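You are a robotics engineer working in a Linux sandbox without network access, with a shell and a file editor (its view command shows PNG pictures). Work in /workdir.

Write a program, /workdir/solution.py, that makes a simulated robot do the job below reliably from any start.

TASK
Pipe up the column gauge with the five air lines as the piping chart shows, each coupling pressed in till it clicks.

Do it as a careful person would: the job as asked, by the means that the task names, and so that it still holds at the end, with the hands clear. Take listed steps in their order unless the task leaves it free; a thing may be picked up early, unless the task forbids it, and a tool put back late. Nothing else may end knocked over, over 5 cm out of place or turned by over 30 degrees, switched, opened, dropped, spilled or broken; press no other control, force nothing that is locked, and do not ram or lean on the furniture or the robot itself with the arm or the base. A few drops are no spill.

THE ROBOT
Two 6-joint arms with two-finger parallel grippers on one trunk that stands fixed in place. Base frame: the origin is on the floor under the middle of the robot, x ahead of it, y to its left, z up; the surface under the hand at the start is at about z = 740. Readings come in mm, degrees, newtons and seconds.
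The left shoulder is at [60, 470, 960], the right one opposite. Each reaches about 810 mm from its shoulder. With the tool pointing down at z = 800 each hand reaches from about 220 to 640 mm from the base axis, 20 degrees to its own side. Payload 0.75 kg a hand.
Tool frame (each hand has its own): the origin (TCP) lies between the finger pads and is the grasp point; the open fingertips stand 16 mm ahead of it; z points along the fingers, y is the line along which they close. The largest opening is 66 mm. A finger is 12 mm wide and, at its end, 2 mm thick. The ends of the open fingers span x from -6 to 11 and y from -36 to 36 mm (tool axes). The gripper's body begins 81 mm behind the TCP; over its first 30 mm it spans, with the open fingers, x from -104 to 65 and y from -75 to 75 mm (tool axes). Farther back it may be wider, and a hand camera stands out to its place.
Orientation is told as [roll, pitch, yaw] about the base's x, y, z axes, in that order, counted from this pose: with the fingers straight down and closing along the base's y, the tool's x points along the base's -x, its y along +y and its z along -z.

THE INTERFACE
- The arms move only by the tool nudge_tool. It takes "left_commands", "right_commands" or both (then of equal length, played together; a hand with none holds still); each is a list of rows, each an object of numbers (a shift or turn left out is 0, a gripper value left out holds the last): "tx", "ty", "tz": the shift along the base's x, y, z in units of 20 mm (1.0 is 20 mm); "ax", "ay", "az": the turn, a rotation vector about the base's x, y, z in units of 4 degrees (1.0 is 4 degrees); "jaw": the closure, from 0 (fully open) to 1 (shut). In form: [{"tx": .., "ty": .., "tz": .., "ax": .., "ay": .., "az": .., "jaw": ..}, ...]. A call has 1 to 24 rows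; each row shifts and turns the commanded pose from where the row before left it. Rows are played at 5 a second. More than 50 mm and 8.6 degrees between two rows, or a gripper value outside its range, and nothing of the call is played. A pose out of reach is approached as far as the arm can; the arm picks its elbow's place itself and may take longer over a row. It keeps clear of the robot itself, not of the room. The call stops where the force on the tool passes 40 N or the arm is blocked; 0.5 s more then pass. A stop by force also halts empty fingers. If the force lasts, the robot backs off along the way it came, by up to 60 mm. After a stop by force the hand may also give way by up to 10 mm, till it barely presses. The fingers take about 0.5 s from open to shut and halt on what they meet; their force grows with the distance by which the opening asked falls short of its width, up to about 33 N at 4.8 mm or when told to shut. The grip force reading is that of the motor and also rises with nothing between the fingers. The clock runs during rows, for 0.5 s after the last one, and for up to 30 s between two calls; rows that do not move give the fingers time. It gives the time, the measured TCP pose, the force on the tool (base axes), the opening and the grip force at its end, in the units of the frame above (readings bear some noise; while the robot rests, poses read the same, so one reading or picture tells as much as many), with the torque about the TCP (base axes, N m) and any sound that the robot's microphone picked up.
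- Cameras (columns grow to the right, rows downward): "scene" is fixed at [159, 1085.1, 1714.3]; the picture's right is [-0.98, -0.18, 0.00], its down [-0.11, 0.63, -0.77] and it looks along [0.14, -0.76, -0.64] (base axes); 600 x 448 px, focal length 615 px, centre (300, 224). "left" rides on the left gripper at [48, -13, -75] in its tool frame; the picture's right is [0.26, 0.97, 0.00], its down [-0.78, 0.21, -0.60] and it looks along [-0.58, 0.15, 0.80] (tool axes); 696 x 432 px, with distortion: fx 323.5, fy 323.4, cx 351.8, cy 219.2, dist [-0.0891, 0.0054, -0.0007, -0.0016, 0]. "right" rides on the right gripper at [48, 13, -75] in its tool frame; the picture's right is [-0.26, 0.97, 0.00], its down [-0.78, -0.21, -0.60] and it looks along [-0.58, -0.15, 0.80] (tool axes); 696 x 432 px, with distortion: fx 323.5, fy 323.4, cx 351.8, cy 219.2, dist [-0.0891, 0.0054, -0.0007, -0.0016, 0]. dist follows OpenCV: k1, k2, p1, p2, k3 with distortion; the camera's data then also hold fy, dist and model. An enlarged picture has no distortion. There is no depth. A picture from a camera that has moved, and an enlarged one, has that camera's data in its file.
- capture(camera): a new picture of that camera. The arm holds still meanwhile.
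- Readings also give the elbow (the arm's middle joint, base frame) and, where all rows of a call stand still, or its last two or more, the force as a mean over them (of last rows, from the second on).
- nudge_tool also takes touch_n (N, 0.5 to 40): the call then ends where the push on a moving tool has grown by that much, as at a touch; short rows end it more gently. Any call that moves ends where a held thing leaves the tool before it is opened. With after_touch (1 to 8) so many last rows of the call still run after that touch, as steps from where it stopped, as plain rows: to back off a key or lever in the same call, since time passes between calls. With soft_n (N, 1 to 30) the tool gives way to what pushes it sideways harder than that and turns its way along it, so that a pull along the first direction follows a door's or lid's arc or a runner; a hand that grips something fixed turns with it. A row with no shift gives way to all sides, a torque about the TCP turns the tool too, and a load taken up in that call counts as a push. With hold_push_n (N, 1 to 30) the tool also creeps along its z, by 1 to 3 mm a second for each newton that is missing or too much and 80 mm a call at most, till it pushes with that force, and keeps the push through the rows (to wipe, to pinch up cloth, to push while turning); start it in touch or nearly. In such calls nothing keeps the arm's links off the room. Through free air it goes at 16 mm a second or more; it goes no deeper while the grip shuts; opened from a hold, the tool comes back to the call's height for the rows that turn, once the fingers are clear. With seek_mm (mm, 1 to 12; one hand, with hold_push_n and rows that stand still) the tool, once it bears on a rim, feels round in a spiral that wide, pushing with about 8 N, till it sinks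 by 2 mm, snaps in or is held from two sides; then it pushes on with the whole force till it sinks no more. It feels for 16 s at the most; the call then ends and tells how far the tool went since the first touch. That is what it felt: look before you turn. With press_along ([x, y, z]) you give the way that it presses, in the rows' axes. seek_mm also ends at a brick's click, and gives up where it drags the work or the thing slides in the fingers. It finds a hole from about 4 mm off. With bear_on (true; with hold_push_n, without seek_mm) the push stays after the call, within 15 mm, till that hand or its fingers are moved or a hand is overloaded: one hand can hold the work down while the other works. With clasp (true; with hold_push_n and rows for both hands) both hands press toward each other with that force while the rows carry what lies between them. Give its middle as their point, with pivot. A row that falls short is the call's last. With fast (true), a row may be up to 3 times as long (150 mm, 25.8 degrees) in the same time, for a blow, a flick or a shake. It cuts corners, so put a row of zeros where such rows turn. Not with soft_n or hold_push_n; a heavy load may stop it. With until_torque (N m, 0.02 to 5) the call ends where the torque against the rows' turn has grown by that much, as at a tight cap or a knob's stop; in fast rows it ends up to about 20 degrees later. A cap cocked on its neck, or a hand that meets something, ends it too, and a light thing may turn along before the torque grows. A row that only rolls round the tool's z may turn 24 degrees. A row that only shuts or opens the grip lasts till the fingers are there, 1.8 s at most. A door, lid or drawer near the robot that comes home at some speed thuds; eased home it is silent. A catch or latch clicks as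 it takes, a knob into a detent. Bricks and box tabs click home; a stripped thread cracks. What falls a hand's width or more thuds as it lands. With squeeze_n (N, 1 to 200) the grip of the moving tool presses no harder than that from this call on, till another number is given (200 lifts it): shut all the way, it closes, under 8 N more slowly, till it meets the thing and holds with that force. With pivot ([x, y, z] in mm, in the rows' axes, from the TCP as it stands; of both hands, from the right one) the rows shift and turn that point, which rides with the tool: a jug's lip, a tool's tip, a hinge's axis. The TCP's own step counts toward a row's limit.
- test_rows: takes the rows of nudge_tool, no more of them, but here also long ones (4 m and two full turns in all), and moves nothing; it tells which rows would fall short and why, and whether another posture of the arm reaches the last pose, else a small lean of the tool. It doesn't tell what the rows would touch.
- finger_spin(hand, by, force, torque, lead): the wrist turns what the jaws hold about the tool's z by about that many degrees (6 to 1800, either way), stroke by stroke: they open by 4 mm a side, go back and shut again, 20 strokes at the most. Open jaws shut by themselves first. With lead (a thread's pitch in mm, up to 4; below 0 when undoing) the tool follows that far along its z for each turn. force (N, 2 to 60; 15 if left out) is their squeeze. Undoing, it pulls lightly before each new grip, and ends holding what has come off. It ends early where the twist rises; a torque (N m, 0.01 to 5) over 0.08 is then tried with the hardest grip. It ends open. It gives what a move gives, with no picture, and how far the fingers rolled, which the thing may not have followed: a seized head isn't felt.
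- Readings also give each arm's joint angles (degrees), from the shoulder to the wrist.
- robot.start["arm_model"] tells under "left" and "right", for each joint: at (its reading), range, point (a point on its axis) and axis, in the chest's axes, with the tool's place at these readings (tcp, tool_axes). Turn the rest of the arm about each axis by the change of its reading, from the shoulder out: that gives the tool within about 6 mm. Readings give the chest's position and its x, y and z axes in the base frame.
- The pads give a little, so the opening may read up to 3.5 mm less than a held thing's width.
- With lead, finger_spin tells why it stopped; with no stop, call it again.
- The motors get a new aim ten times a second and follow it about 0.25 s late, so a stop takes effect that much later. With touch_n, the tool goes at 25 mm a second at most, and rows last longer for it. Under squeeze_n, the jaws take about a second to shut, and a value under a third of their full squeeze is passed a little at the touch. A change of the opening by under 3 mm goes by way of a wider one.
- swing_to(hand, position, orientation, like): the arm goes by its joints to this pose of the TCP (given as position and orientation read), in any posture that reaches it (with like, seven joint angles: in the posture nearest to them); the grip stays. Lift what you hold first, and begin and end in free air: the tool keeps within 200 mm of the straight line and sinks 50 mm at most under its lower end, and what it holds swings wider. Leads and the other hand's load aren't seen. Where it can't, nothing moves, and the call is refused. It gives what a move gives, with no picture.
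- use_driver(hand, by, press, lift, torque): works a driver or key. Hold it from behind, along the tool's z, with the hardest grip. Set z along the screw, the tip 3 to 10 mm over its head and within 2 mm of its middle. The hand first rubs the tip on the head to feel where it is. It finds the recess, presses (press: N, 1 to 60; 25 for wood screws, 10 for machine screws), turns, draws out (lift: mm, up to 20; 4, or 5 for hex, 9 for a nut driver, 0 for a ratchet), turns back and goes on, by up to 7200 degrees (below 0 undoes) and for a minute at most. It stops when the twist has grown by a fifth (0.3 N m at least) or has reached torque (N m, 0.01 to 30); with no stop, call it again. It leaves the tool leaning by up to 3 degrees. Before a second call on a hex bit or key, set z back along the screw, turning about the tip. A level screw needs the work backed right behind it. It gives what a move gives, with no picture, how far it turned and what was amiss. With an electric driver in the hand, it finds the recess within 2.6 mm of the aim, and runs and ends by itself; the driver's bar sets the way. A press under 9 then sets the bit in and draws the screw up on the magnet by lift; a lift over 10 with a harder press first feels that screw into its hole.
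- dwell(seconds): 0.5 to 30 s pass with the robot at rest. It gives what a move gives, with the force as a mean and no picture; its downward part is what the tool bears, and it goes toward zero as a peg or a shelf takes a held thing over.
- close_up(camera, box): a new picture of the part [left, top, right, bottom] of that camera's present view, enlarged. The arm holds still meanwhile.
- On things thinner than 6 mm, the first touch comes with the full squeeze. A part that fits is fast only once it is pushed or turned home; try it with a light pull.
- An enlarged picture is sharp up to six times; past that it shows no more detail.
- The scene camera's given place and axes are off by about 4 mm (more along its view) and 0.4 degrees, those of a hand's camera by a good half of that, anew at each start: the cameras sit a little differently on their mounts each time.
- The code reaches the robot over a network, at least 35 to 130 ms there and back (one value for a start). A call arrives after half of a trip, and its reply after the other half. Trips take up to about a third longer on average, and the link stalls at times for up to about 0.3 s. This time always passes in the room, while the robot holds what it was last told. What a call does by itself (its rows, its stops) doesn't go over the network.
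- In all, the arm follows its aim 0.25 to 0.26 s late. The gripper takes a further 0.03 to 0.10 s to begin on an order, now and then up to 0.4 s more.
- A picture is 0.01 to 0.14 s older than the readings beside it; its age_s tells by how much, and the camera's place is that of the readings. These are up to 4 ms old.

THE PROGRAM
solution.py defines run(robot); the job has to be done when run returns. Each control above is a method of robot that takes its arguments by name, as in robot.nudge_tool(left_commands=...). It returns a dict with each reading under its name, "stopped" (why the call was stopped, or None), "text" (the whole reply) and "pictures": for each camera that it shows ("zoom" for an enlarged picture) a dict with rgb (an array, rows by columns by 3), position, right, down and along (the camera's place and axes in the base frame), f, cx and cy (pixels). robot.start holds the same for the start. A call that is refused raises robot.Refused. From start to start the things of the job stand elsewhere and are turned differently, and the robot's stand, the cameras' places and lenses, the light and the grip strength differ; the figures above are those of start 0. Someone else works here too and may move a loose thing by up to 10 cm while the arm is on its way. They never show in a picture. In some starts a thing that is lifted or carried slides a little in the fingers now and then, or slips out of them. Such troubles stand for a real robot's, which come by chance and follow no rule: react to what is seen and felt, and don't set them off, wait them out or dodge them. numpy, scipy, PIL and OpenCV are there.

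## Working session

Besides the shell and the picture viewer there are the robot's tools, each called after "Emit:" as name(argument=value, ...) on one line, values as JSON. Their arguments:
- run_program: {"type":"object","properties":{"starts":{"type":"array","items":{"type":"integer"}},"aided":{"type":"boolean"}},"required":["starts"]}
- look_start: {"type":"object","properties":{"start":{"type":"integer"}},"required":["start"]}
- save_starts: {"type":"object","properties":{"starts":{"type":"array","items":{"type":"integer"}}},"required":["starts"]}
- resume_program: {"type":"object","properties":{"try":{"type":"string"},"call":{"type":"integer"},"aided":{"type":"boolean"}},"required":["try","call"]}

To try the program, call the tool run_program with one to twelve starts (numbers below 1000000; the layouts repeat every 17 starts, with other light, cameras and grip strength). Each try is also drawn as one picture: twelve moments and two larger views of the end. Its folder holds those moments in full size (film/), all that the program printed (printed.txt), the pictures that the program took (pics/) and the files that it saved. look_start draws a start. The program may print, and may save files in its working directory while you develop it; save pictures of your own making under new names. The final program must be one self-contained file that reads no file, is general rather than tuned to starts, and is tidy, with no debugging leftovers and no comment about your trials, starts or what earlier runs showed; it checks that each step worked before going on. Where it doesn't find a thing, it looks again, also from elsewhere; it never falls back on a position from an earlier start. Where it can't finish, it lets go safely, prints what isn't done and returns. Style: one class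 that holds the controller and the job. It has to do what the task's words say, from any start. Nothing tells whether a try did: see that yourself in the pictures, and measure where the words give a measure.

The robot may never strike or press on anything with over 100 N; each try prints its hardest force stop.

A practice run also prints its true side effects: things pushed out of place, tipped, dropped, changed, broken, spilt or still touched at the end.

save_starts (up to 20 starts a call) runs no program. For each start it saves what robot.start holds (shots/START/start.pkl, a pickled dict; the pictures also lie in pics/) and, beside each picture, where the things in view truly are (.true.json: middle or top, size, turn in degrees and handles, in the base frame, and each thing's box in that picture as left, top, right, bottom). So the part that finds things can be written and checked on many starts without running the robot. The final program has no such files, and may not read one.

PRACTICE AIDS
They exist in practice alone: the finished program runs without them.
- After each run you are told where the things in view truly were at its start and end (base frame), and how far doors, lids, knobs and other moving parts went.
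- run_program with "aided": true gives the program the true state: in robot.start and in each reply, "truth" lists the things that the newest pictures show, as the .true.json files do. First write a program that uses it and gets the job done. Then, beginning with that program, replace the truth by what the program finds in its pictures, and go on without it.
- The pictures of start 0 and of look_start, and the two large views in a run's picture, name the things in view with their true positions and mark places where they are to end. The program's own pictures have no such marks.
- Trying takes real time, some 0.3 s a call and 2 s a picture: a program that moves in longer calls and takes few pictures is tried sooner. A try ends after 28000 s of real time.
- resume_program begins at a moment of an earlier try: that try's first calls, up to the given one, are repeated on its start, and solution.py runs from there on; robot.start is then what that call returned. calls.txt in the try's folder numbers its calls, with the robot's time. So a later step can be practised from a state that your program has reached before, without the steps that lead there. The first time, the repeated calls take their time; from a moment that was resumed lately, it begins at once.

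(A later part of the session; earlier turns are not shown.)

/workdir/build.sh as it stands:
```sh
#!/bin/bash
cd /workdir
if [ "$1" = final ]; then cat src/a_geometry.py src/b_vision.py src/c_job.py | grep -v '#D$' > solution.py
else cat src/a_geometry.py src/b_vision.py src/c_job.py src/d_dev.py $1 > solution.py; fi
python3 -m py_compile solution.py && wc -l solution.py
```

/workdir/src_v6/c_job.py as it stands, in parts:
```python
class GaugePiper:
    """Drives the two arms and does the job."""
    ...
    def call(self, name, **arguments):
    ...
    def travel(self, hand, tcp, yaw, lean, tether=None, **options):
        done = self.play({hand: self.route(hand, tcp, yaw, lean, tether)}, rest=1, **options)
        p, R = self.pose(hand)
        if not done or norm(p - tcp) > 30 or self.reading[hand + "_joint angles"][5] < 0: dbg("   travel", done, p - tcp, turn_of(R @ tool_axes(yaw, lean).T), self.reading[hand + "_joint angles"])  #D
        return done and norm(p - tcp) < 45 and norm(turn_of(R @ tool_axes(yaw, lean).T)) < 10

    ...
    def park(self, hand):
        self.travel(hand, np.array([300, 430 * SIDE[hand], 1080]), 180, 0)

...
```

View /workdir/v/m.jpg

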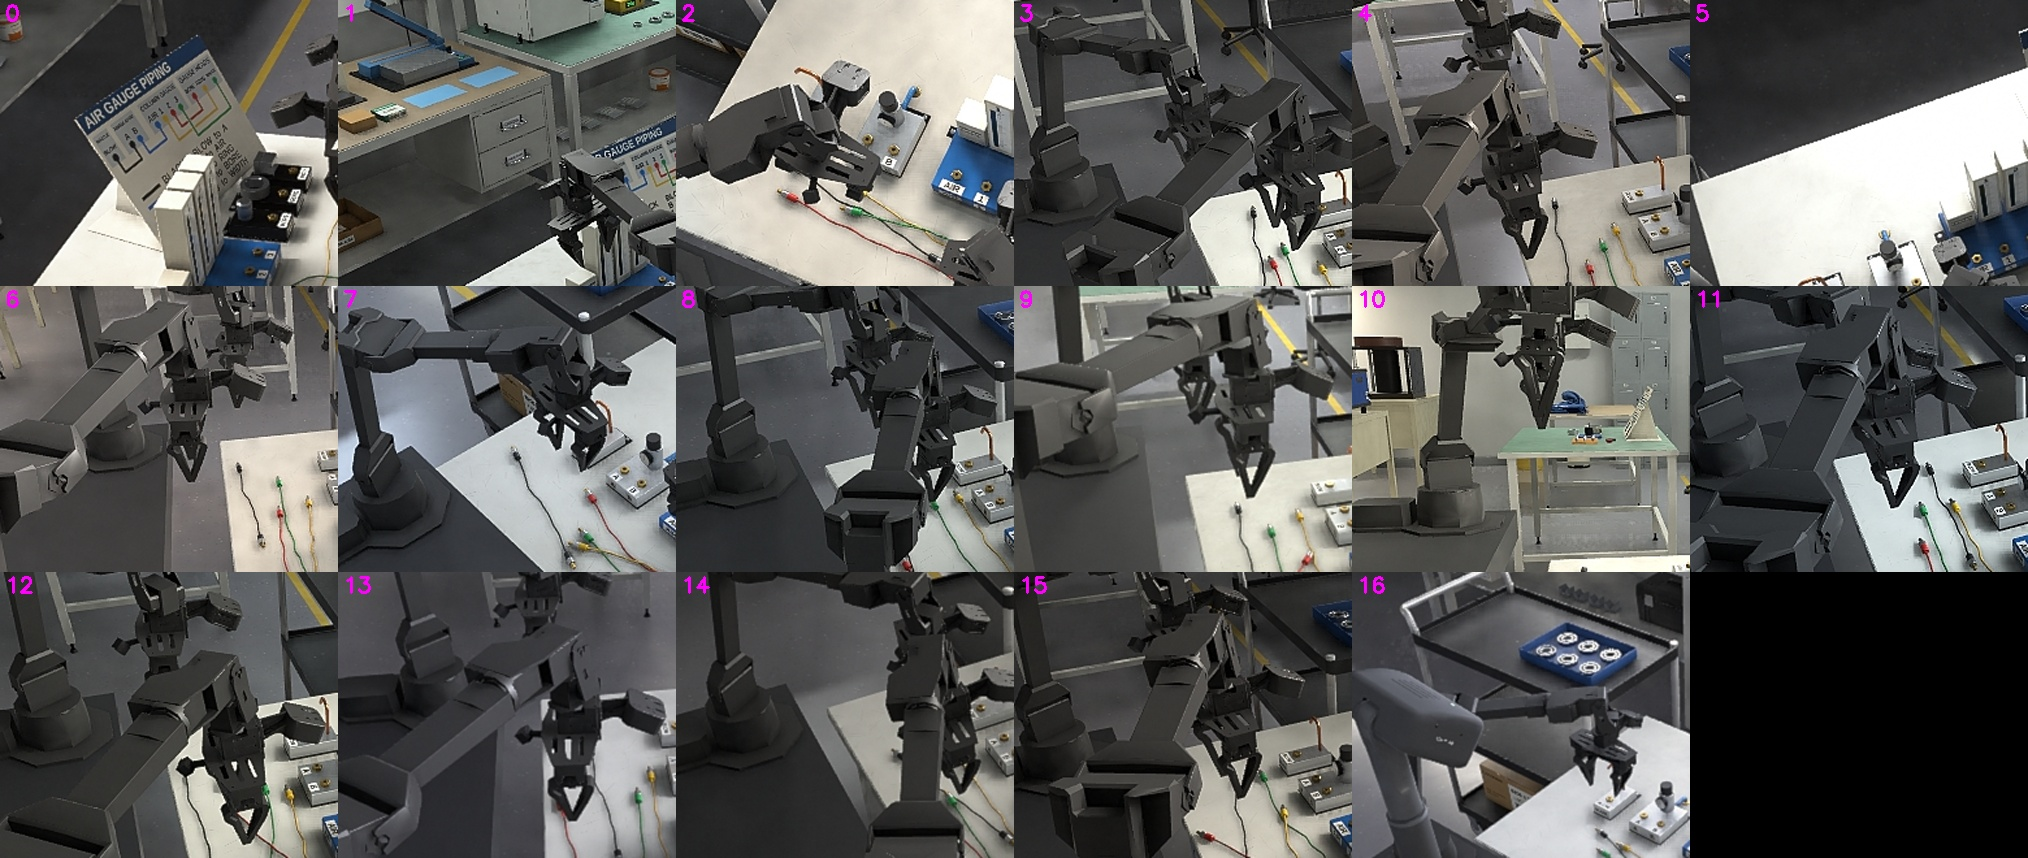

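```bash
cd /workdir; ls -lt v | tail -40 | awk '{print $9}' | tr '\n' ' '; echo; ls x; ls runs/036_start318/pics | head -12; ls runs/036_start318/film; sed -n 1,40p x/e12.py
```

```text
map368.jpg state817.pkl map817.jpg state744.pkl map744.jpg state033.pkl map033.jpg state379.pkl map379.jpg state745.pkl map745.jpg state542.pkl map542.jpg state426.pkl map426.jpg state455.pkl map455.jpg state339.pkl map339.jpg state009.pkl map009.jpg state008.pkl map008.jpg state005.pkl map005.jpg state004.pkl map004.jpg state003.pkl map003.jpg state002.pkl map002.jpg state001.pkl map001.jpg state000.pkl map000.jpg m.png b.png a.png rows.npy al.pkl 
e1.py
e10.py
e11.py
e12.py
e2.py
e3.py
e4.py
e5.py
e6.py
e7.py
e8.py
e9.py
000_left.json
000_left.png
000_right.json
000_right.png
000_scene.json
000_scene.png
002_left.json
002_left.png
004_right.json
004_right.png
008_zoom.json
008_zoom.png
00_0s.png
01_37s.png
02_71s.png
03_109s.png
04_158s.png
05_225s.png
06_355s.png
07_502s.png
08_653s.png
09_764s.png
10_892s.png
11_992s.png


def pipe_up(me):
    plugs = {(hand, port): me.plan_plug(hand, port) for hand in SIDE for port in PORTS}
    for hand, pickend, name in (('left', max, 'A'), ('left', max, 'AIR'), ('right', min, 'BORE'), ('right', min, '3')):
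        me.survey()
        end = pickend(me.loose['yellow'], key=lambda e: e.p[1])
        grip = me.plan_grip(hand, end.p, end.yaw) or me.plan_grip(hand, end.p, end.yaw, 0)
        me.park(OTHER[hand])
        if not grip or not me.pick(hand, end, grip): dbg('no pick'); me.let_go(hand); continue
        spot = me.row_origin + me.row_axes @ [-48, PORTS[name], LYING_Z - NUT_Z]; yaw = 90 * SIDE[hand]
        tcp, axes = grip_pose(spot, yaw, variant(grip, tilt=20))
        me.travel(hand, np.r_[tcp[:2] - [70, 0], CARRY_Z], yaw + grip.skew, grip.lean)
        me.move(hand, tcp + [-25, 0, 50], axes, step=20); me.move(hand, tcp + [-25, 0, 8], axes, step=10); me.move(hand, tcp + [22, 0, 3], axes, step=5, touch_n=6)
        me.shift(hand, [-1, 0, -14], step=5, touch_n=6); me.set_fingers(hand, 18); me.shift(hand, -60 * axes[:, 2], step=10); me.rise(hand)
        for _ in range(2):
            me.survey()
            end = min(me.ends(), key=lambda e: norm(e.p - spot)); dbg('NEAR', name, me.from_row(end.p), end.yaw)
            steps = [s for h in SIDE for s in me.moving_steps(h, end, plugs)]
            if not steps: dbg('no steps'); continue
            dbg_steps(me, steps); n = len(me.missed_grips)
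            me.carry_out(min(steps, key=lambda s: s.cost + s.rank)); me.moves['yellow'] = []
            if n == len(me.missed_grips): break
GaugePiper.pipe_up = pipe_up
```

```bash
cd /workdir; cat > x/e13.py <<'E'


def run(robot):
    me = GaugePiper(robot)
    me.park('left')
    me.travel('right', np.array([420, -130, 1020.]), 180, -48)
    r = me.call('close_up', camera='right', box=[120., 0., 600., 298.])
    cv2.imwrite('chart.jpg', r['pictures']['zoom']['rgb'][..., ::-1])
E
./build.sh x/e13.py
```

```text
1730 solution.py
```

Emit:
run_program(starts=[1,2,3,4,5,6,7,8,9,10,11,12], aided=true)

```text
start 1: the program ran to its end; ended at 4 s after 3 calls; force stops 0; side effects: none; picture: runs/038_start1/film.png
truly, at the start (base frame, mm): black air line middle [364.0, 326.0, 744.0]; black coupling middle [377.0, 497.0, 747.0], turned -5.0 degrees; black coupling middle [335.0, 158.0, 747.0], turned -27.0 degrees; blue air line middle [323.0, 1.0, 743.0]; blue coupling middle [289.0, 179.0, 747.0], turned 9.0 degrees; blue coupling middle [357.0, -177.0, 747.0], turned 9.0 degrees; yellow air line middle [432.0, 27.0, 742.0]; yellow coupling middle [468.0, 306.0, 747.0], turned -12.0 degrees; yellow coupling middle [397.0, -252.0, 747.0], turned -12.0 degrees; red air line middle [416.0, 214.0, 744.0]; red coupling middle [452.0, 422.0, 747.0], turned -14.0 degrees; red coupling middle [358.0, 12.0, 747.0], turned -61.0 degrees; green air line middle [380.0, 174.0, 742.0]; green coupling middle [331.0, 439.0, 747.0], turned 3.0 degrees; green coupling middle [405.0, -95.0, 747.0], turned 0.0 degrees
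truly, at the end (base frame, mm): black air line middle [364.0, 326.0, 744.0]; black coupling middle [377.0, 497.0, 747.0], turned -5.0 degrees; black coupling middle [335.0, 158.0, 747.0], turned -27.0 degrees; blue air line middle [323.0, 1.0, 743.0]; blue coupling middle [289.0, 179.0, 747.0], turned 9.0 degrees; yellow air line middle [432.0, 27.0, 742.0]; yellow coupling middle [468.0, 306.0, 747.0], turned -12.0 degrees; yellow coupling middle [397.0, -252.0, 747.0], turned -12.0 degrees; red air line middle [416.0, 214.0, 744.0]; red coupling middle [452.0, 422.0, 747.0], turned -14.0 degrees; red coupling middle [358.0, 12.0, 747.0], turned -61.0 degrees; green air line middle [380.0, 174.0, 742.0]; green coupling middle [331.0, 439.0, 747.0], turned 3.0 degrees; piping chart middle [774.0, -219.0, 873.0], turned -93.0 degrees

start 2: the program ran to its end; ended at 5 s after 3 calls; force stops 0; side effects: none; picture: runs/038_start2/film.png
truly, at the start (base frame, mm): black air line middle [363.0, 237.0, 743.0]; black coupling middle [394.0, 406.0, 747.0], turned -19.0 degrees; black coupling middle [331.0, 69.0, 747.0], turned -15.0 degrees; blue air line middle [377.0, -252.0, 743.0]; blue coupling middle [382.0, -70.0, 747.0], turned -3.0 degrees; blue coupling middle [373.0, -433.0, 747.0], turned -3.0 degrees; yellow air line middle [359.0, -6.0, 742.0]; yellow coupling middle [399.0, 273.0, 747.0], turned -15.0 degrees; yellow coupling middle [319.0, -284.0, 747.0], turned -14.0 degrees; red air line middle [321.0, 178.0, 743.0]; red coupling middle [338.0, 389.0, 747.0], turned -6.0 degrees; red coupling middle [304.0, -32.0, 747.0], turned -6.0 degrees; green air line middle [370.0, -6.0, 744.0]; green coupling middle [357.0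, 264.0, 747.0], turned -82.0 degrees; green coupling middle [359.0, -277.0, 747.0], turned -5.0 degrees
truly, at the end (base frame, mm): black air line middle [363.0, 237.0, 743.0]; black coupling middle [394.0, 406.0, 747.0], turned -19.0 degrees; black coupling middle [331.0, 69.0, 747.0], turned -15.0 degrees; blue air line middle [377.0, -252.0, 743.0]; blue coupling middle [382.0, -70.0, 747.0], turned -3.0 degrees; blue coupling middle [373.0, -433.0, 747.0], turned -3.0 degrees; yellow air line middle [359.0, -6.0, 742.0]; yellow coupling middle [399.0, 273.0, 747.0], turned -15.0 degrees; yellow coupling middle [319.0, -284.0, 747.0], turned -14.0 degrees; red air line middle [321.0, 178.0, 743.0]; red coupling middle [338.0, 389.0, 747.0], turned -6.0 degrees; red coupling middle [304.0, -32.0, 747.0], turned -6.0 degrees; green air line middle [370.0, -6.0, 744.0]; green coupling middle [357.0, 264.0, 747.0], turned -82.0 degrees; green coupling middle [359.0, -277.0, 747.0], turned -5.0 degrees; piping chart middle [763.0, -302.0, 873.0], turned -83.0 degrees

start 3: the program ran to its end; ended at 5 s after 3 calls; force stops 0; side effects: none; picture: runs/038_start3/film.png
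truly, at the start (base frame, mm): black air line middle [414.0, 229.0, 743.0]; black coupling middle [453.0, 395.0, 747.0], turned -15.0 degrees; black coupling middle [375.0, 62.0, 747.0], turned -16.0 degrees; blue air line middle [427.0, -252.0, 743.0]; blue coupling middle [480.0, -79.0, 747.0], turned -19.0 degrees; blue coupling middle [371.0, -425.0, 747.0], turned -26.0 degrees; yellow air line middle [509.0, -159.0, 742.0]; yellow coupling middle [517.0, 122.0, 747.0], turned -4.0 degrees; yellow coupling middle [500.0, -441.0, 747.0], turned -4.0 degrees; red air line middle [419.0, -29.0, 743.0]; red coupling middle [428.0, 182.0, 747.0], turned -2.0 degrees; red coupling middle [391.0, -237.0, 747.0], turned -16.0 degrees; green air line middle [448.0, -51.0, 743.0]; green coupling middle [468.0, 220.0, 747.0], turned -5.0 degrees; green coupling middle [430.0, -321.0, 747.0], turned -8.0 degrees
truly, at the end (base frame, mm): black air line middle [414.0, 229.0, 743.0]; black coupling middle [453.0, 395.0, 747.0], turned -15.0 degrees; black coupling middle [375.0, 62.0, 747.0], turned -16.0 degrees; blue air line middle [427.0, -252.0, 743.0]; blue coupling middle [480.0, -79.0, 747.0], turned -19.0 degrees; blue coupling middle [371.0, -425.0, 747.0], turned -26.0 degrees; yellow air line middle [509.0, -159.0, 742.0]; yellow coupling middle [517.0, 122.0, 747.0], turned -4.0 degrees; yellow coupling middle [500.0, -441.0, 747.0], turned -4.0 degrees; red air line middle [419.0, -29.0, 743.0]; red coupling middle [428.0, 182.0, 747.0], turned -2.0 degrees; red coupling middle [391.0, -237.0, 747.0], turned -16.0 degrees; green air line middle [448.0, -51.0, 743.0]; green coupling middle [468.0, 220.0, 747.0], turned -5.0 degrees; green coupling middle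 [430.0, -321.0, 747.0], turned -8.0 degrees

start 4: the program ran to its end; ended at 5 s after 3 calls; force stops 0; side effects: none; picture: runs/038_start4/film.png
truly, at the start (base frame, mm): black air line middle [385.0, 362.0, 743.0]; black coupling middle [408.0, 532.0, 747.0], turned -10.0 degrees; black coupling middle [363.0, 192.0, 747.0], turned -10.0 degrees; blue air line middle [409.0, -147.0, 743.0]; blue coupling middle [382.0, 33.0, 747.0], turned 2.0 degrees; blue coupling middle [431.0, -327.0, 747.0], turned -1.0 degrees; yellow air line middle [497.0, 90.0, 742.0]; yellow coupling middle [507.0, 372.0, 747.0], turned -5.0 degrees; yellow coupling middle [488.0, -191.0, 747.0], turned -4.0 degrees; red air line middle [414.0, 46.0, 743.0]; red coupling middle [418.0, 256.0, 747.0], turned -8.0 degrees; red coupling middle [382.0, -159.0, 747.0], turned -108.0 degrees; green air line middle [447.0, 51.0, 742.0]; green coupling middle [464.0, 322.0, 747.0], turned -4.0 degrees; green coupling middle [430.0, -220.0, 747.0], turned -3.0 degrees
truly, at the end (base frame, mm): black air line middle [385.0, 362.0, 743.0]; black coupling middle [408.0, 532.0, 747.0], turned -10.0 degrees; black coupling middle [363.0, 192.0, 747.0], turned -10.0 degrees; blue air line middle [409.0, -147.0, 743.0]; blue coupling middle [382.0, 33.0, 747.0], turned 2.0 degrees; blue coupling middle [431.0, -327.0, 747.0], turned -1.0 degrees; yellow air line middle [497.0, 90.0, 742.0]; yellow coupling middle [507.0, 372.0, 747.0], turned -5.0 degrees; yellow coupling middle [488.0, -191.0, 747.0], turned -4.0 degrees; red air line middle [414.0, 46.0, 743.0]; red coupling middle [418.0, 256.0, 747.0], turned -8.0 degrees; red coupling middle [382.0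, -159.0, 747.0], turned -108.0 degrees; green air line middle [447.0, 51.0, 742.0]; green coupling middle [464.0, 322.0, 747.0], turned -4.0 degrees; green coupling middle [430.0, -220.0, 747.0], turned -3.0 degrees

start 5: the program ran to its end; ended at 5 s after 3 calls; force stops 0; side effects: none; picture: runs/038_start5/film.png
truly, at the start (base frame, mm): black air line middle [346.0, 295.0, 743.0]; black coupling middle [369.0, 465.0, 747.0], turned -7.0 degrees; black coupling middle [325.0, 124.0, 747.0], turned -6.0 degrees; blue air line middle [307.0, -182.0, 743.0]; blue coupling middle [323.0, -2.0, 747.0], turned -11.0 degrees; blue coupling middle [292.0, -363.0, 747.0], turned -9.0 degrees; yellow air line middle [450.0, -27.0, 742.0]; yellow coupling middle [468.0, 254.0, 747.0], turned -6.0 degrees; yellow coupling middle [432.0, -308.0, 747.0], turned -6.0 degrees; red air line middle [329.0, -86.0, 745.0]; red coupling middle [346.0, 29.0, 747.0], turned -84.0 degrees; red coupling middle [376.0, -252.0, 747.0], turned 171.0 degrees; green air line middle [404.0, 59.0, 744.0]; green coupling middle [433.0, 328.0, 747.0], turned -7.0 degrees; green coupling middle [414.0, -207.0, 747.0], turned -154.0 degrees
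truly, at the end (base frame, mm): black air line middle [346.0, 295.0, 743.0]; black coupling middle [369.0, 465.0, 747.0], turned -7.0 degrees; black coupling middle [325.0, 124.0, 747.0], turned -6.0 degrees; blue air line middle [307.0, -182.0, 743.0]; blue coupling middle [323.0, -2.0, 747.0], turned -11.0 degrees; yellow air line middle [450.0, -27.0, 742.0]; yellow coupling middle [468.0, 254.0, 747.0], turned -6.0 degrees; yellow coupling middle [432.0, -308.0, 747.0], turned -6.0 degrees; red air line middle [329.0, -86.0, 745.0]; red coupling middle [346.0, 29.0, 747.0], turned -84.0 degrees; red coupling middle [376.0, -252.0, 747.0], turned 171.0 degrees; green air line middle [404.0, 59.0, 744.0]; green coupling middle [433.0, 328.0, 747.0], turned -7.0 degrees; green coupling middle [414.0, -207.0, 747.0], turned -154.0 degrees

start 6: the program ran to its end; ended at 4 s after 3 calls; force stops 0; side effects: none; picture: runs/038_start6/film.png
truly, at the start (base frame, mm): black air line middle [354.0, 313.0, 743.0]; black coupling middle [342.0, 484.0, 747.0], turned 2.0 degrees; black coupling middle [367.0, 142.0, 747.0], turned 2.0 degrees; blue air line middle [433.0, -286.0, 745.0]; blue coupling middle [538.0, -141.0, 747.0], turned -51.0 degrees; blue coupling middle [357.0, -450.0, 747.0], turned -20.0 degrees; yellow air line middle [466.0, -1.0, 742.0]; yellow coupling middle [496.0, 280.0, 747.0], turned -4.0 degrees; yellow coupling middle [447.0, -282.0, 747.0], turned 7.0 degrees; red air line middle [410.0, 41.0, 743.0]; red coupling middle [421.0, 252.0, 747.0], turned -4.0 degrees; red coupling middle [398.0, -170.0, 747.0], turned -4.0 degrees; green air line middle [437.0, 118.0, 742.0]; green coupling middle [437.0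, 389.0, 747.0], turned -3.0 degrees; green coupling middle [437.0, -154.0, 747.0], turned -3.0 degrees
truly, at the end (base frame, mm): black air line middle [354.0, 313.0, 743.0]; black coupling middle [342.0, 484.0, 747.0], turned 2.0 degrees; black coupling middle [367.0, 142.0, 747.0], turned 2.0 degrees; blue air line middle [433.0, -286.0, 745.0]; blue coupling middle [538.0, -141.0, 747.0], turned -51.0 degrees; blue coupling middle [357.0, -450.0, 747.0], turned -20.0 degrees; yellow air line middle [466.0, -1.0, 742.0]; yellow coupling middle [496.0, 280.0, 747.0], turned -4.0 degrees; yellow coupling middle [447.0, -282.0, 747.0], turned 7.0 degrees; red air line middle [410.0, 41.0, 743.0]; red coupling middle [421.0, 252.0, 747.0], turned -4.0 degrees; red coupling middle [398.0, -170.0, 747.0], turned -4.0 degrees; green air line middle [437.0, 118.0, 742.0]; green coupling middle [437.0, 389.0, 747.0], turned -3.0 degrees; green coupling middle [437.0, -154.0, 747.0], turned -3.0 degrees

start 7: the program ran to its end; ended at 5 s after 3 calls; force stops 0; side effects: none; picture: runs/038_start7/film.png
truly, at the start (base frame, mm): black air line middle [315.0, 355.0, 743.0]; black coupling middle [365.0, 518.0, 747.0], turned -19.0 degrees; black coupling middle [264.0, 191.0, 747.0], turned -20.0 degrees; blue air line middle [370.0, -323.0, 743.0]; blue coupling middle [383.0, -142.0, 747.0], turned -3.0 degrees; blue coupling middle [358.0, -504.0, 747.0], turned -5.0 degrees; yellow air line middle [374.0, -54.0, 744.0]; yellow coupling middle [299.0, 212.0, 747.0], turned 26.0 degrees; yellow coupling middle [382.0, -334.0, 747.0], turned -179.0 degrees; red air line middle [381.0, 98.0, 744.0]; red coupling middle [405.0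, 303.0, 747.0], turned -14.0 degrees; red coupling middle [429.0, -103.0, 747.0], turned 20.0 degrees; green air line middle [316.0, -47.0, 742.0]; green coupling middle [328.0, 224.0, 747.0], turned -4.0 degrees; green coupling middle [305.0, -319.0, 747.0], turned -5.0 degrees
truly, at the end (base frame, mm): black air line middle [315.0, 355.0, 743.0]; black coupling middle [365.0, 518.0, 747.0], turned -19.0 degrees; black coupling middle [264.0, 191.0, 747.0], turned -20.0 degrees; blue air line middle [370.0, -323.0, 743.0]; blue coupling middle [383.0, -142.0, 747.0], turned -3.0 degrees; blue coupling middle [358.0, -504.0, 747.0], turned -5.0 degrees; yellow air line middle [374.0, -54.0, 744.0]; yellow coupling middle [299.0, 212.0, 747.0], turned 26.0 degrees; yellow coupling middle [382.0, -334.0, 747.0], turned -179.0 degrees; red air line middle [381.0, 98.0, 744.0]; red coupling middle [405.0, 303.0, 747.0], turned -14.0 degrees; green air line middle [316.0, -47.0, 742.0]; green coupling middle [328.0, 224.0, 747.0], turned -4.0 degrees; green coupling middle [305.0, -319.0, 747.0], turned -5.0 degrees; piping chart middle [752.0, -310.0, 873.0], turned -94.0 degrees

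start 8: the program ran to its end; ended at 5 s after 3 calls; force stops 0; side effects: none; picture: runs/038_start8/film.png
truly, at the start (base frame, mm): black air line middle [304.0, 216.0, 744.0]; black coupling middle [318.0, 387.0, 747.0], turned -5.0 degrees; black coupling middle [272.0, 49.0, 747.0], turned -109.0 degrees; blue air line middle [331.0, -295.0, 743.0]; blue coupling middle [316.0, -114.0, 747.0], turned 2.0 degrees; blue coupling middle [345.0, -476.0, 747.0], turned 2.0 degrees; yellow air line middle [474.0, 50.0, 742.0]; yellow coupling middle [481.0, 331.0, 747.0], turned -4.0 degrees; yellow coupling middle [467.0, -232.0, 747.0], turned -4.0 degrees; red air line middle [316.0, -52.0, 743.0]; red coupling middle [293.0, 158.0, 747.0], turned 22.0 degrees; red coupling middle [341.0, -262.0, 747.0], turned 8.0 degrees; green air line middle [411.0, 59.0, 742.0]; green coupling middle [422.0, 330.0, 747.0], turned -5.0 degrees; green coupling middle [401.0, -213.0, 747.0], turned -5.0 degrees
truly, at the end (base frame, mm): black air line middle [304.0, 216.0, 744.0]; black coupling middle [318.0, 387.0, 747.0], turned -5.0 degrees; black coupling middle [272.0, 49.0, 747.0], turned -109.0 degrees; blue air line middle [331.0, -295.0, 743.0]; blue coupling middle [316.0, -114.0, 747.0], turned 2.0 degrees; blue coupling middle [345.0, -476.0, 747.0], turned 2.0 degrees; yellow air line middle [474.0, 50.0, 742.0]; yellow coupling middle [481.0, 331.0, 747.0], turned -4.0 degrees; yellow coupling middle [467.0, -232.0, 747.0], turned -4.0 degrees; red air line middle [316.0, -52.0, 743.0]; red coupling middle [293.0, 158.0, 747.0], turned 22.0 degrees; red coupling middle [341.0, -262.0, 747.0], turned 8.0 degrees; green air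 line middle [411.0, 59.0, 742.0]; green coupling middle [422.0, 330.0, 747.0], turned -5.0 degrees; green coupling middle [401.0, -213.0, 747.0], turned -5.0 degrees

start 9: the program ran to its end; ended at 5 s after 3 calls; force stops 0; side effects: none; picture: runs/038_start9/film.png
truly, at the start (base frame, mm): black air line middle [334.0, 140.0, 743.0]; black coupling middle [343.0, 311.0, 747.0], turned -5.0 degrees; black coupling middle [334.0, -32.0, 747.0], turned 1.0 degrees; blue air line middle [392.0, -306.0, 745.0]; blue coupling middle [326.0, -138.0, 747.0], turned -69.0 degrees; blue coupling middle [466.0, -471.0, 747.0], turned 20.0 degrees; yellow air line middle [452.0, -38.0, 742.0]; yellow coupling middle [458.0, 244.0, 747.0], turned -4.0 degrees; yellow coupling middle [445.0, -319.0, 747.0], turned -4.0 degrees; red air line middle [366.0, -110.0, 744.0]; red coupling middle [440.0, 81.0, 747.0], turned 2.0 degrees; red coupling middle [347.0, -319.0, 747.0], turned 1.0 degrees; green air line middle [385.0, -72.0, 742.0]; green coupling middle [391.0, 199.0, 747.0], turned -4.0 degrees; green coupling middle [368.0, -341.0, 747.0], turned -7.0 degrees
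truly, at the end (base frame, mm): black air line middle [334.0, 140.0, 743.0]; black coupling middle [343.0, 311.0, 747.0], turned -5.0 degrees; black coupling middle [334.0, -32.0, 747.0], turned 1.0 degrees; blue air line middle [392.0, -306.0, 745.0]; blue coupling middle [326.0, -138.0, 747.0], turned -69.0 degrees; blue coupling middle [466.0, -471.0, 747.0], turned 20.0 degrees; yellow air line middle [452.0, -38.0, 742.0]; yellow coupling middle [458.0, 244.0, 747.0], turned -4.0 degrees; yellow coupling middle [445.0, -319.0, 747.0], turned -4.0 degrees; red air line middle [366.0, -110.0, 744.0]; red coupling middle [440.0, 81.0, 747.0], turned 2.0 degrees; red coupling middle [347.0, -319.0, 747.0], turned 1.0 degrees; green air line middle [385.0, -72.0, 742.0]; green coupling middle [391.0, 199.0, 747.0], turned -4.0 degrees; green coupling middle [368.0, -341.0, 747.0], turned -7.0 degrees

start 10: the program ran to its end; ended at 5 s after 3 calls; force stops 0; side effects: none; picture: runs/038_start10/film.png
truly, at the start (base frame, mm): black air line middle [330.0, 219.0, 743.0]; black coupling middle [328.0, 390.0, 747.0], turned -1.0 degrees; black coupling middle [333.0, 47.0, 747.0], turned -2.0 degrees; blue air line middle [342.0, -240.0, 743.0]; blue coupling middle [298.0, -64.0, 747.0], turned 9.0 degrees; blue coupling middle [381.0, -417.0, 747.0], turned 8.0 degrees; yellow air line middle [452.0, -98.0, 742.0]; yellow coupling middle [493.0, 176.0, 747.0], turned -24.0 degrees; yellow coupling middle [450.0, -378.0, 747.0], turned -2.0 degrees; red air line middle [365.0, 66.0, 743.0]; red coupling middle [369.0, 277.0, 747.0], turned -1.0 degrees; red coupling middle [334.0, -141.0, 747.0], turned -18.0 degrees; green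 air line middle [394.0, -20.0, 745.0]; green coupling middle [445.0, 246.0, 747.0], turned -13.0 degrees; green coupling middle [320.0, -280.0, 747.0], turned 157.0 degrees
truly, at the end (base frame, mm): black air line middle [330.0, 219.0, 743.0]; black coupling middle [328.0, 390.0, 747.0], turned -1.0 degrees; black coupling middle [333.0, 47.0, 747.0], turned -2.0 degrees; blue air line middle [342.0, -240.0, 743.0]; blue coupling middle [298.0, -64.0, 747.0], turned 9.0 degrees; blue coupling middle [381.0, -417.0, 747.0], turned 8.0 degrees; yellow air line middle [452.0, -98.0, 742.0]; yellow coupling middle [493.0, 176.0, 747.0], turned -24.0 degrees; yellow coupling middle [450.0, -378.0, 747.0], turned -2.0 degrees; red air line middle [365.0, 66.0, 743.0]; red coupling middle [369.0, 277.0, 747.0], turned -1.0 degrees; red coupling middle [334.0, -141.0, 747.0], turned -18.0 degrees; green air line middle [394.0, -20.0, 745.0]; green coupling middle [445.0, 246.0, 747.0], turned -13.0 degrees; green coupling middle [320.0, -280.0, 747.0], turned 157.0 degrees

start 11: the program ran to its end; ended at 5 s after 3 calls; force stops 0; side effects: none; picture: runs/038_start11/film.png
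truly, at the start (base frame, mm): black air line middle [432.0, 253.0, 743.0]; black coupling middle [443.0, 425.0, 747.0], turned -6.0 degrees; black coupling middle [421.0, 82.0, 747.0], turned -6.0 degrees; blue air line middle [383.0, -253.0, 744.0]; blue coupling middle [320.0, -83.0, 747.0], turned -77.0 degrees; blue coupling middle [447.0, -422.0, 747.0], turned 17.0 degrees; yellow air line middle [450.0, -11.0, 742.0]; yellow coupling middle [448.0, 270.0, 747.0], turned -2.0 degrees; yellow coupling middle [452.0, -293.0, 747.0], turned -2.0 degrees; red air line middle [347.0, -43.0, 743.0]; red coupling middle [351.0, 169.0, 747.0], turned -5.0 degrees; red coupling middle [327.0, -252.0, 747.0], turned -6.0 degrees; green air line middle [377.0, 14.0, 743.0]; green coupling middle [385.0, 286.0, 747.0], turned -4.0 degrees; green coupling middle [366.0, -257.0, 747.0], turned -155.0 degrees
truly, at the end (base frame, mm): black air line middle [432.0, 253.0, 743.0]; black coupling middle [443.0, 425.0, 747.0], turned -6.0 degrees; black coupling middle [421.0, 82.0, 747.0], turned -6.0 degrees; blue air line middle [383.0, -253.0, 744.0]; blue coupling middle [320.0, -83.0, 747.0], turned -77.0 degrees; blue coupling middle [447.0, -422.0, 747.0], turned 17.0 degrees; yellow air line middle [450.0, -11.0, 742.0]; yellow coupling middle [448.0, 270.0, 747.0], turned -2.0 degrees; yellow coupling middle [452.0, -293.0, 747.0], turned -2.0 degrees; red air line middle [347.0, -43.0, 743.0]; red coupling middle [351.0, 169.0, 747.0], turned -5.0 degrees; red coupling middle [327.0, -252.0, 747.0], turned -6.0 degrees; green air line middle [377.0, 14.0, 743.0]; green coupling middle [385.0, 286.0, 747.0], turned -4.0 degrees; green coupling middle [366.0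, -257.0, 747.0], turned -155.0 degrees

start 12: the program ran to its end; ended at 5 s after 3 calls; force stops 0; side effects: none; picture: runs/038_start12/film.png
truly, at the start (base frame, mm): black air line middle [286.0, 245.0, 743.0]; black coupling middle [284.0, 417.0, 747.0], turned -2.0 degrees; black coupling middle [288.0, 74.0, 747.0], turned -2.0 degrees; blue air line middle [405.0, -182.0, 745.0]; blue coupling middle [449.0, -8.0, 747.0], turned 166.0 degrees; blue coupling middle [386.0, -362.0, 747.0], turned -6.0 degrees; yellow air line middle [458.0, -18.0, 742.0]; yellow coupling middle [472.0, 263.0, 747.0], turned -5.0 degrees; yellow coupling middle [445.0, -299.0, 747.0], turned -5.0 degrees; red air line middle [399.0, 126.0, 744.0]; red coupling middle [351.0, 331.0, 747.0], turned 6.0 degrees; red coupling middle [436.0, -79.0, 747.0], turned -178.0 degrees; green air line middle [392.0, 25.0, 742.0]; green coupling middle [430.0, 293.0, 747.0], turned -8.0 degrees; green coupling middle [354.0, -243.0, 747.0], turned -14.0 degrees
truly, at the end (base frame, mm): black air line middle [286.0, 245.0, 743.0]; black coupling middle [284.0, 417.0, 747.0], turned -2.0 degrees; black coupling middle [288.0, 74.0, 747.0], turned -2.0 degrees; blue air line middle [405.0, -182.0, 745.0]; blue coupling middle [449.0, -8.0, 747.0], turned 166.0 degrees; blue coupling middle [386.0, -362.0, 747.0], turned -6.0 degrees; yellow air line middle [458.0, -18.0, 742.0]; yellow coupling middle [472.0, 263.0, 747.0], turned -5.0 degrees; yellow coupling middle [445.0, -299.0, 747.0], turned -5.0 degrees; red air line middle [399.0, 126.0, 744.0]; red coupling middle [351.0, 331.0, 747.0], turned 6.0 degrees; red coupling middle [436.0, -79.0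, 747.0], turned -178.0 degrees; green air line middle [392.0, 25.0, 742.0]; green coupling middle [430.0, 293.0, 747.0], turned -8.0 degrees; green coupling middle [354.0, -243.0, 747.0], turned -14.0 degrees
```

Emit:
run_program(starts=[13,14,15,16,0], aided=true)

```text
start 13: the program ran to its end; ended at 5 s after 3 calls; force stops 0; side effects: none; picture: runs/039_start13/film.png
truly, at the start (base frame, mm): black air line middle [368.0, 214.0, 743.0]; black coupling middle [354.0, 385.0, 747.0], turned 3.0 degrees; black coupling middle [382.0, 43.0, 747.0], turned -2.0 degrees; blue air line middle [342.0, -115.0, 745.0]; blue coupling middle [407.0, 26.0, 747.0], turned 121.0 degrees; blue coupling middle [363.0, -290.0, 747.0], turned 8.0 degrees; yellow air line middle [470.0, 0.0, 742.0]; yellow coupling middle [468.0, 282.0, 747.0], turned -2.0 degrees; yellow coupling middle [471.0, -281.0, 747.0], turned -2.0 degrees; red air line middle [314.0, 11.0, 744.0]; red coupling middle [282.0, 220.0, 747.0], turned 9.0 degrees; red coupling middle [315.0, -197.0, 747.0], turned 172.0 degrees; green air line middle [431.0, -54.0, 742.0]; green coupling middle [436.0, 217.0, 747.0], turned -4.0 degrees; green coupling middle [426.0, -326.0, 747.0], turned -4.0 degrees
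truly, at the end (base frame, mm): black air line middle [368.0, 214.0, 743.0]; black coupling middle [354.0, 385.0, 747.0], turned 3.0 degrees; black coupling middle [382.0, 43.0, 747.0], turned -2.0 degrees; blue air line middle [342.0, -115.0, 745.0]; blue coupling middle [407.0, 26.0, 747.0], turned 121.0 degrees; blue coupling middle [363.0, -290.0, 747.0], turned 8.0 degrees; yellow air line middle [470.0, 0.0, 742.0]; yellow coupling middle [468.0, 282.0, 747.0], turned -2.0 degrees; yellow coupling middle [471.0, -281.0, 747.0], turned -2.0 degrees; red air line middle [314.0, 11.0, 744.0]; red coupling middle [282.0, 220.0, 747.0], turned 9.0 degrees; red coupling middle [315.0, -197.0, 747.0], turned 172.0 degrees; green air line middle [431.0, -54.0, 742.0]; green coupling middle [436.0, 217.0, 747.0], turned -4.0 degrees; green coupling middle [426.0, -326.0, 747.0], turned -4.0 degrees

start 14: the program ran to its end; ended at 5 s after 3 calls; force stops 0; side effects: none; picture: runs/039_start14/film.png
truly, at the start (base frame, mm): black air line middle [379.0, 209.0, 743.0]; black coupling middle [332.0, 374.0, 747.0], turned 14.0 degrees; black coupling middle [426.0, 44.0, 747.0], turned 13.0 degrees; blue air line middle [314.0, -273.0, 743.0]; blue coupling middle [285.0, -94.0, 747.0], turned 7.0 degrees; blue coupling middle [342.0, -453.0, 747.0], turned 7.0 degrees; yellow air line middle [449.0, -24.0, 742.0]; yellow coupling middle [441.0, 257.0, 747.0], turned -1.0 degrees; yellow coupling middle [458.0, -305.0, 747.0], turned -1.0 degrees; red air line middle [359.0, 54.0, 743.0]; red coupling middle [336.0, 264.0, 747.0], turned 5.0 degrees; red coupling middle [381.0, -157.0, 747.0], turned 5.0 degrees; green air line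 middle [384.0, -71.0, 742.0]; green coupling middle [373.0, 200.0, 747.0], turned -1.0 degrees; green coupling middle [395.0, -342.0, 747.0], turned 0.0 degrees
truly, at the end (base frame, mm): black air line middle [379.0, 209.0, 743.0]; black coupling middle [332.0, 374.0, 747.0], turned 14.0 degrees; black coupling middle [426.0, 44.0, 747.0], turned 13.0 degrees; blue air line middle [314.0, -273.0, 743.0]; blue coupling middle [285.0, -94.0, 747.0], turned 7.0 degrees; blue coupling middle [342.0, -453.0, 747.0], turned 7.0 degrees; yellow air line middle [449.0, -24.0, 742.0]; yellow coupling middle [441.0, 257.0, 747.0], turned -1.0 degrees; yellow coupling middle [458.0, -305.0, 747.0], turned -1.0 degrees; red air line middle [359.0, 54.0, 743.0]; red coupling middle [336.0, 264.0, 747.0], turned 5.0 degrees; red coupling middle [381.0, -157.0, 747.0], turned 5.0 degrees; green air line middle [384.0, -71.0, 742.0]; green coupling middle [373.0, 200.0, 747.0], turned -1.0 degrees; green coupling middle [395.0, -342.0, 747.0], turned 0.0 degrees

start 15: the program ran to its end; ended at 5 s after 3 calls; force stops 0; side effects: none; picture: runs/039_start15/film.png
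truly, at the start (base frame, mm): black air line middle [353.0, 243.0, 743.0]; black coupling middle [393.0, 410.0, 747.0], turned -17.0 degrees; black coupling middle [312.0, 77.0, 747.0], turned -8.0 degrees; blue air line middle [363.0, -239.0, 743.0]; blue coupling middle [325.0, -61.0, 747.0], turned 10.0 degrees; blue coupling middle [401.0, -416.0, 747.0], turned 10.0 degrees; yellow air line middle [441.0, -33.0, 743.0]; yellow coupling middle [446.0, 242.0, 747.0], turned 172.0 degrees; yellow coupling middle [454.0, -312.0, 747.0], turned 0.0 degrees; red air line middle [345.0, 35.0, 744.0]; red coupling middle [275.0, 232.0, 747.0], turned 31.0 degrees; red coupling middle [369.0, -174.0, 747.0], turned -176.0 degrees; green air line middle [444.0, 128.0, 743.0]; green coupling middle [452.0, 396.0, 747.0], turned -9.0 degrees; green coupling middle [414.0, -136.0, 747.0], turned -16.0 degrees
truly, at the end (base frame, mm): black air line middle [353.0, 243.0, 743.0]; black coupling middle [393.0, 410.0, 747.0], turned -17.0 degrees; black coupling middle [312.0, 77.0, 747.0], turned -8.0 degrees; blue air line middle [363.0, -239.0, 743.0]; blue coupling middle [325.0, -61.0, 747.0], turned 10.0 degrees; blue coupling middle [401.0, -416.0, 747.0], turned 10.0 degrees; yellow air line middle [441.0, -33.0, 743.0]; yellow coupling middle [446.0, 242.0, 747.0], turned 172.0 degrees; yellow coupling middle [454.0, -312.0, 747.0], turned 0.0 degrees; red air line middle [345.0, 35.0, 744.0]; red coupling middle [275.0, 232.0, 747.0], turned 31.0 degrees; red coupling middle [369.0, -174.0, 747.0], turned -176.0 degrees; green air line middle [444.0, 128.0, 743.0]; green coupling middle [452.0, 396.0, 747.0], turned -9.0 degrees; green coupling middle [414.0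, -136.0, 747.0], turned -16.0 degrees

start 16: the program ran to its end; ended at 5 s after 3 calls; force stops 0; side effects: none; picture: runs/039_start16/film.png
truly, at the start (base frame, mm): black air line middle [420.0, 138.0, 743.0]; black coupling middle [451.0, 306.0, 747.0], turned -12.0 degrees; black coupling middle [408.0, -33.0, 747.0], turned 1.0 degrees; blue air line middle [319.0, -284.0, 743.0]; blue coupling middle [335.0, -103.0, 747.0], turned -7.0 degrees; blue coupling middle [302.0, -464.0, 747.0], turned -7.0 degrees; yellow air line middle [439.0, -55.0, 742.0]; yellow coupling middle [443.0, 227.0, 747.0], turned -5.0 degrees; yellow coupling middle [440.0, -336.0, 747.0], turned -1.0 degrees; red air line middle [359.0, 31.0, 743.0]; red coupling middle [342.0, 240.0, 747.0], turned -3.0 degrees; red coupling middle [380.0, -177.0, 747.0], turned -4.0 degrees; green air line middle [370.0, -17.0, 743.0]; green coupling middle [397.0, 253.0, 747.0], turned -11.0 degrees; green coupling middle [339.0, -287.0, 747.0], turned -10.0 degrees
truly, at the end (base frame, mm): black air line middle [420.0, 138.0, 743.0]; black coupling middle [451.0, 306.0, 747.0], turned -12.0 degrees; black coupling middle [408.0, -33.0, 747.0], turned 1.0 degrees; blue air line middle [319.0, -284.0, 743.0]; blue coupling middle [335.0, -103.0, 747.0], turned -7.0 degrees; blue coupling middle [302.0, -464.0, 747.0], turned -7.0 degrees; yellow air line middle [439.0, -55.0, 742.0]; yellow coupling middle [443.0, 227.0, 747.0], turned -5.0 degrees; yellow coupling middle [440.0, -336.0, 747.0], turned -1.0 degrees; red air line middle [359.0, 31.0, 743.0]; red coupling middle [342.0, 240.0, 747.0], turned -3.0 degrees; red coupling middle [380.0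, -177.0, 747.0], turned -4.0 degrees; green air line middle [370.0, -17.0, 743.0]; green coupling middle [397.0, 253.0, 747.0], turned -11.0 degrees; green coupling middle [339.0, -287.0, 747.0], turned -10.0 degrees; piping chart middle [794.0, -293.0, 873.0], turned -100.0 degrees

start 0: the program ran to its end; ended at 5 s after 3 calls; force stops 0; side effects: none; picture: runs/039_start0/film.png
truly, at the start (base frame, mm): black air line middle [349.0, 240.0, 743.0]; black coupling middle [378.0, 409.0, 747.0], turned -12.0 degrees; black coupling middle [321.0, 71.0, 747.0], turned -12.0 degrees; blue air line middle [350.0, -181.0, 743.0]; blue coupling middle [328.0, -2.0, 747.0], turned 10.0 degrees; blue coupling middle [378.0, -359.0, 747.0], turned 2.0 degrees; yellow air line middle [421.0, -67.0, 742.0]; yellow coupling middle [441.0, 213.0, 747.0], turned -6.0 degrees; yellow coupling middle [411.0, -346.0, 747.0], turned -10.0 degrees; red air line middle [349.0, 23.0, 743.0]; red coupling middle [362.0, 234.0, 747.0], turned -7.0 degrees; red coupling middle [320.0, -185.0, 747.0], turned -99.0 degrees; green air line middle [439.0, 55.0, 744.0]; green coupling middle [482.0, 293.0, 747.0], turned -9.0 degrees; green coupling middle [280.0, -1.0, 747.0], turned 141.0 degrees
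truly, at the end (base frame, mm): black air line middle [349.0, 240.0, 743.0]; black coupling middle [378.0, 409.0, 747.0], turned -12.0 degrees; black coupling middle [321.0, 71.0, 747.0], turned -12.0 degrees; blue air line middle [350.0, -181.0, 743.0]; blue coupling middle [328.0, -2.0, 747.0], turned 10.0 degrees; yellow air line middle [421.0, -67.0, 742.0]; yellow coupling middle [441.0, 213.0, 747.0], turned -6.0 degrees; red air line middle [349.0, 23.0, 743.0]; red coupling middle [362.0, 234.0, 747.0], turned -7.0 degrees; red coupling middle [320.0, -185.0, 747.0], turned -99.0 degrees; green air line middle [439.0, 55.0, 744.0]; green coupling middle [482.0, 293.0, 747.0], turned -9.0 degrees; green coupling middle [280.0, -1.0, 747.0], turned 141.0 degrees; piping chart middle [778.0, -317.0, 873.0], turned -104.0 degrees
```

```bash
cd /workdir; ./build.sh; python3 - <<'E'
import cv2,numpy as np,glob
ims=[]
for s in range(17):
    im=cv2.imread(glob.glob(f'runs/03[89]_start{s}/chart.jpg')[0])
    ims.append(cv2.putText(cv2.resize(im,None,fx=.6,fy=.6,interpolation=cv2.INTER_AREA),str(s),(5,20),0,.7,(255,0,255),2))
ims+= [0*ims[0]]*3
cv2.imwrite('v/m.jpg',np.vstack([np.hstack(ims[i:i+4]) for i in range(0,20,4)]))
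E
```

```text
1722 solution.py
```

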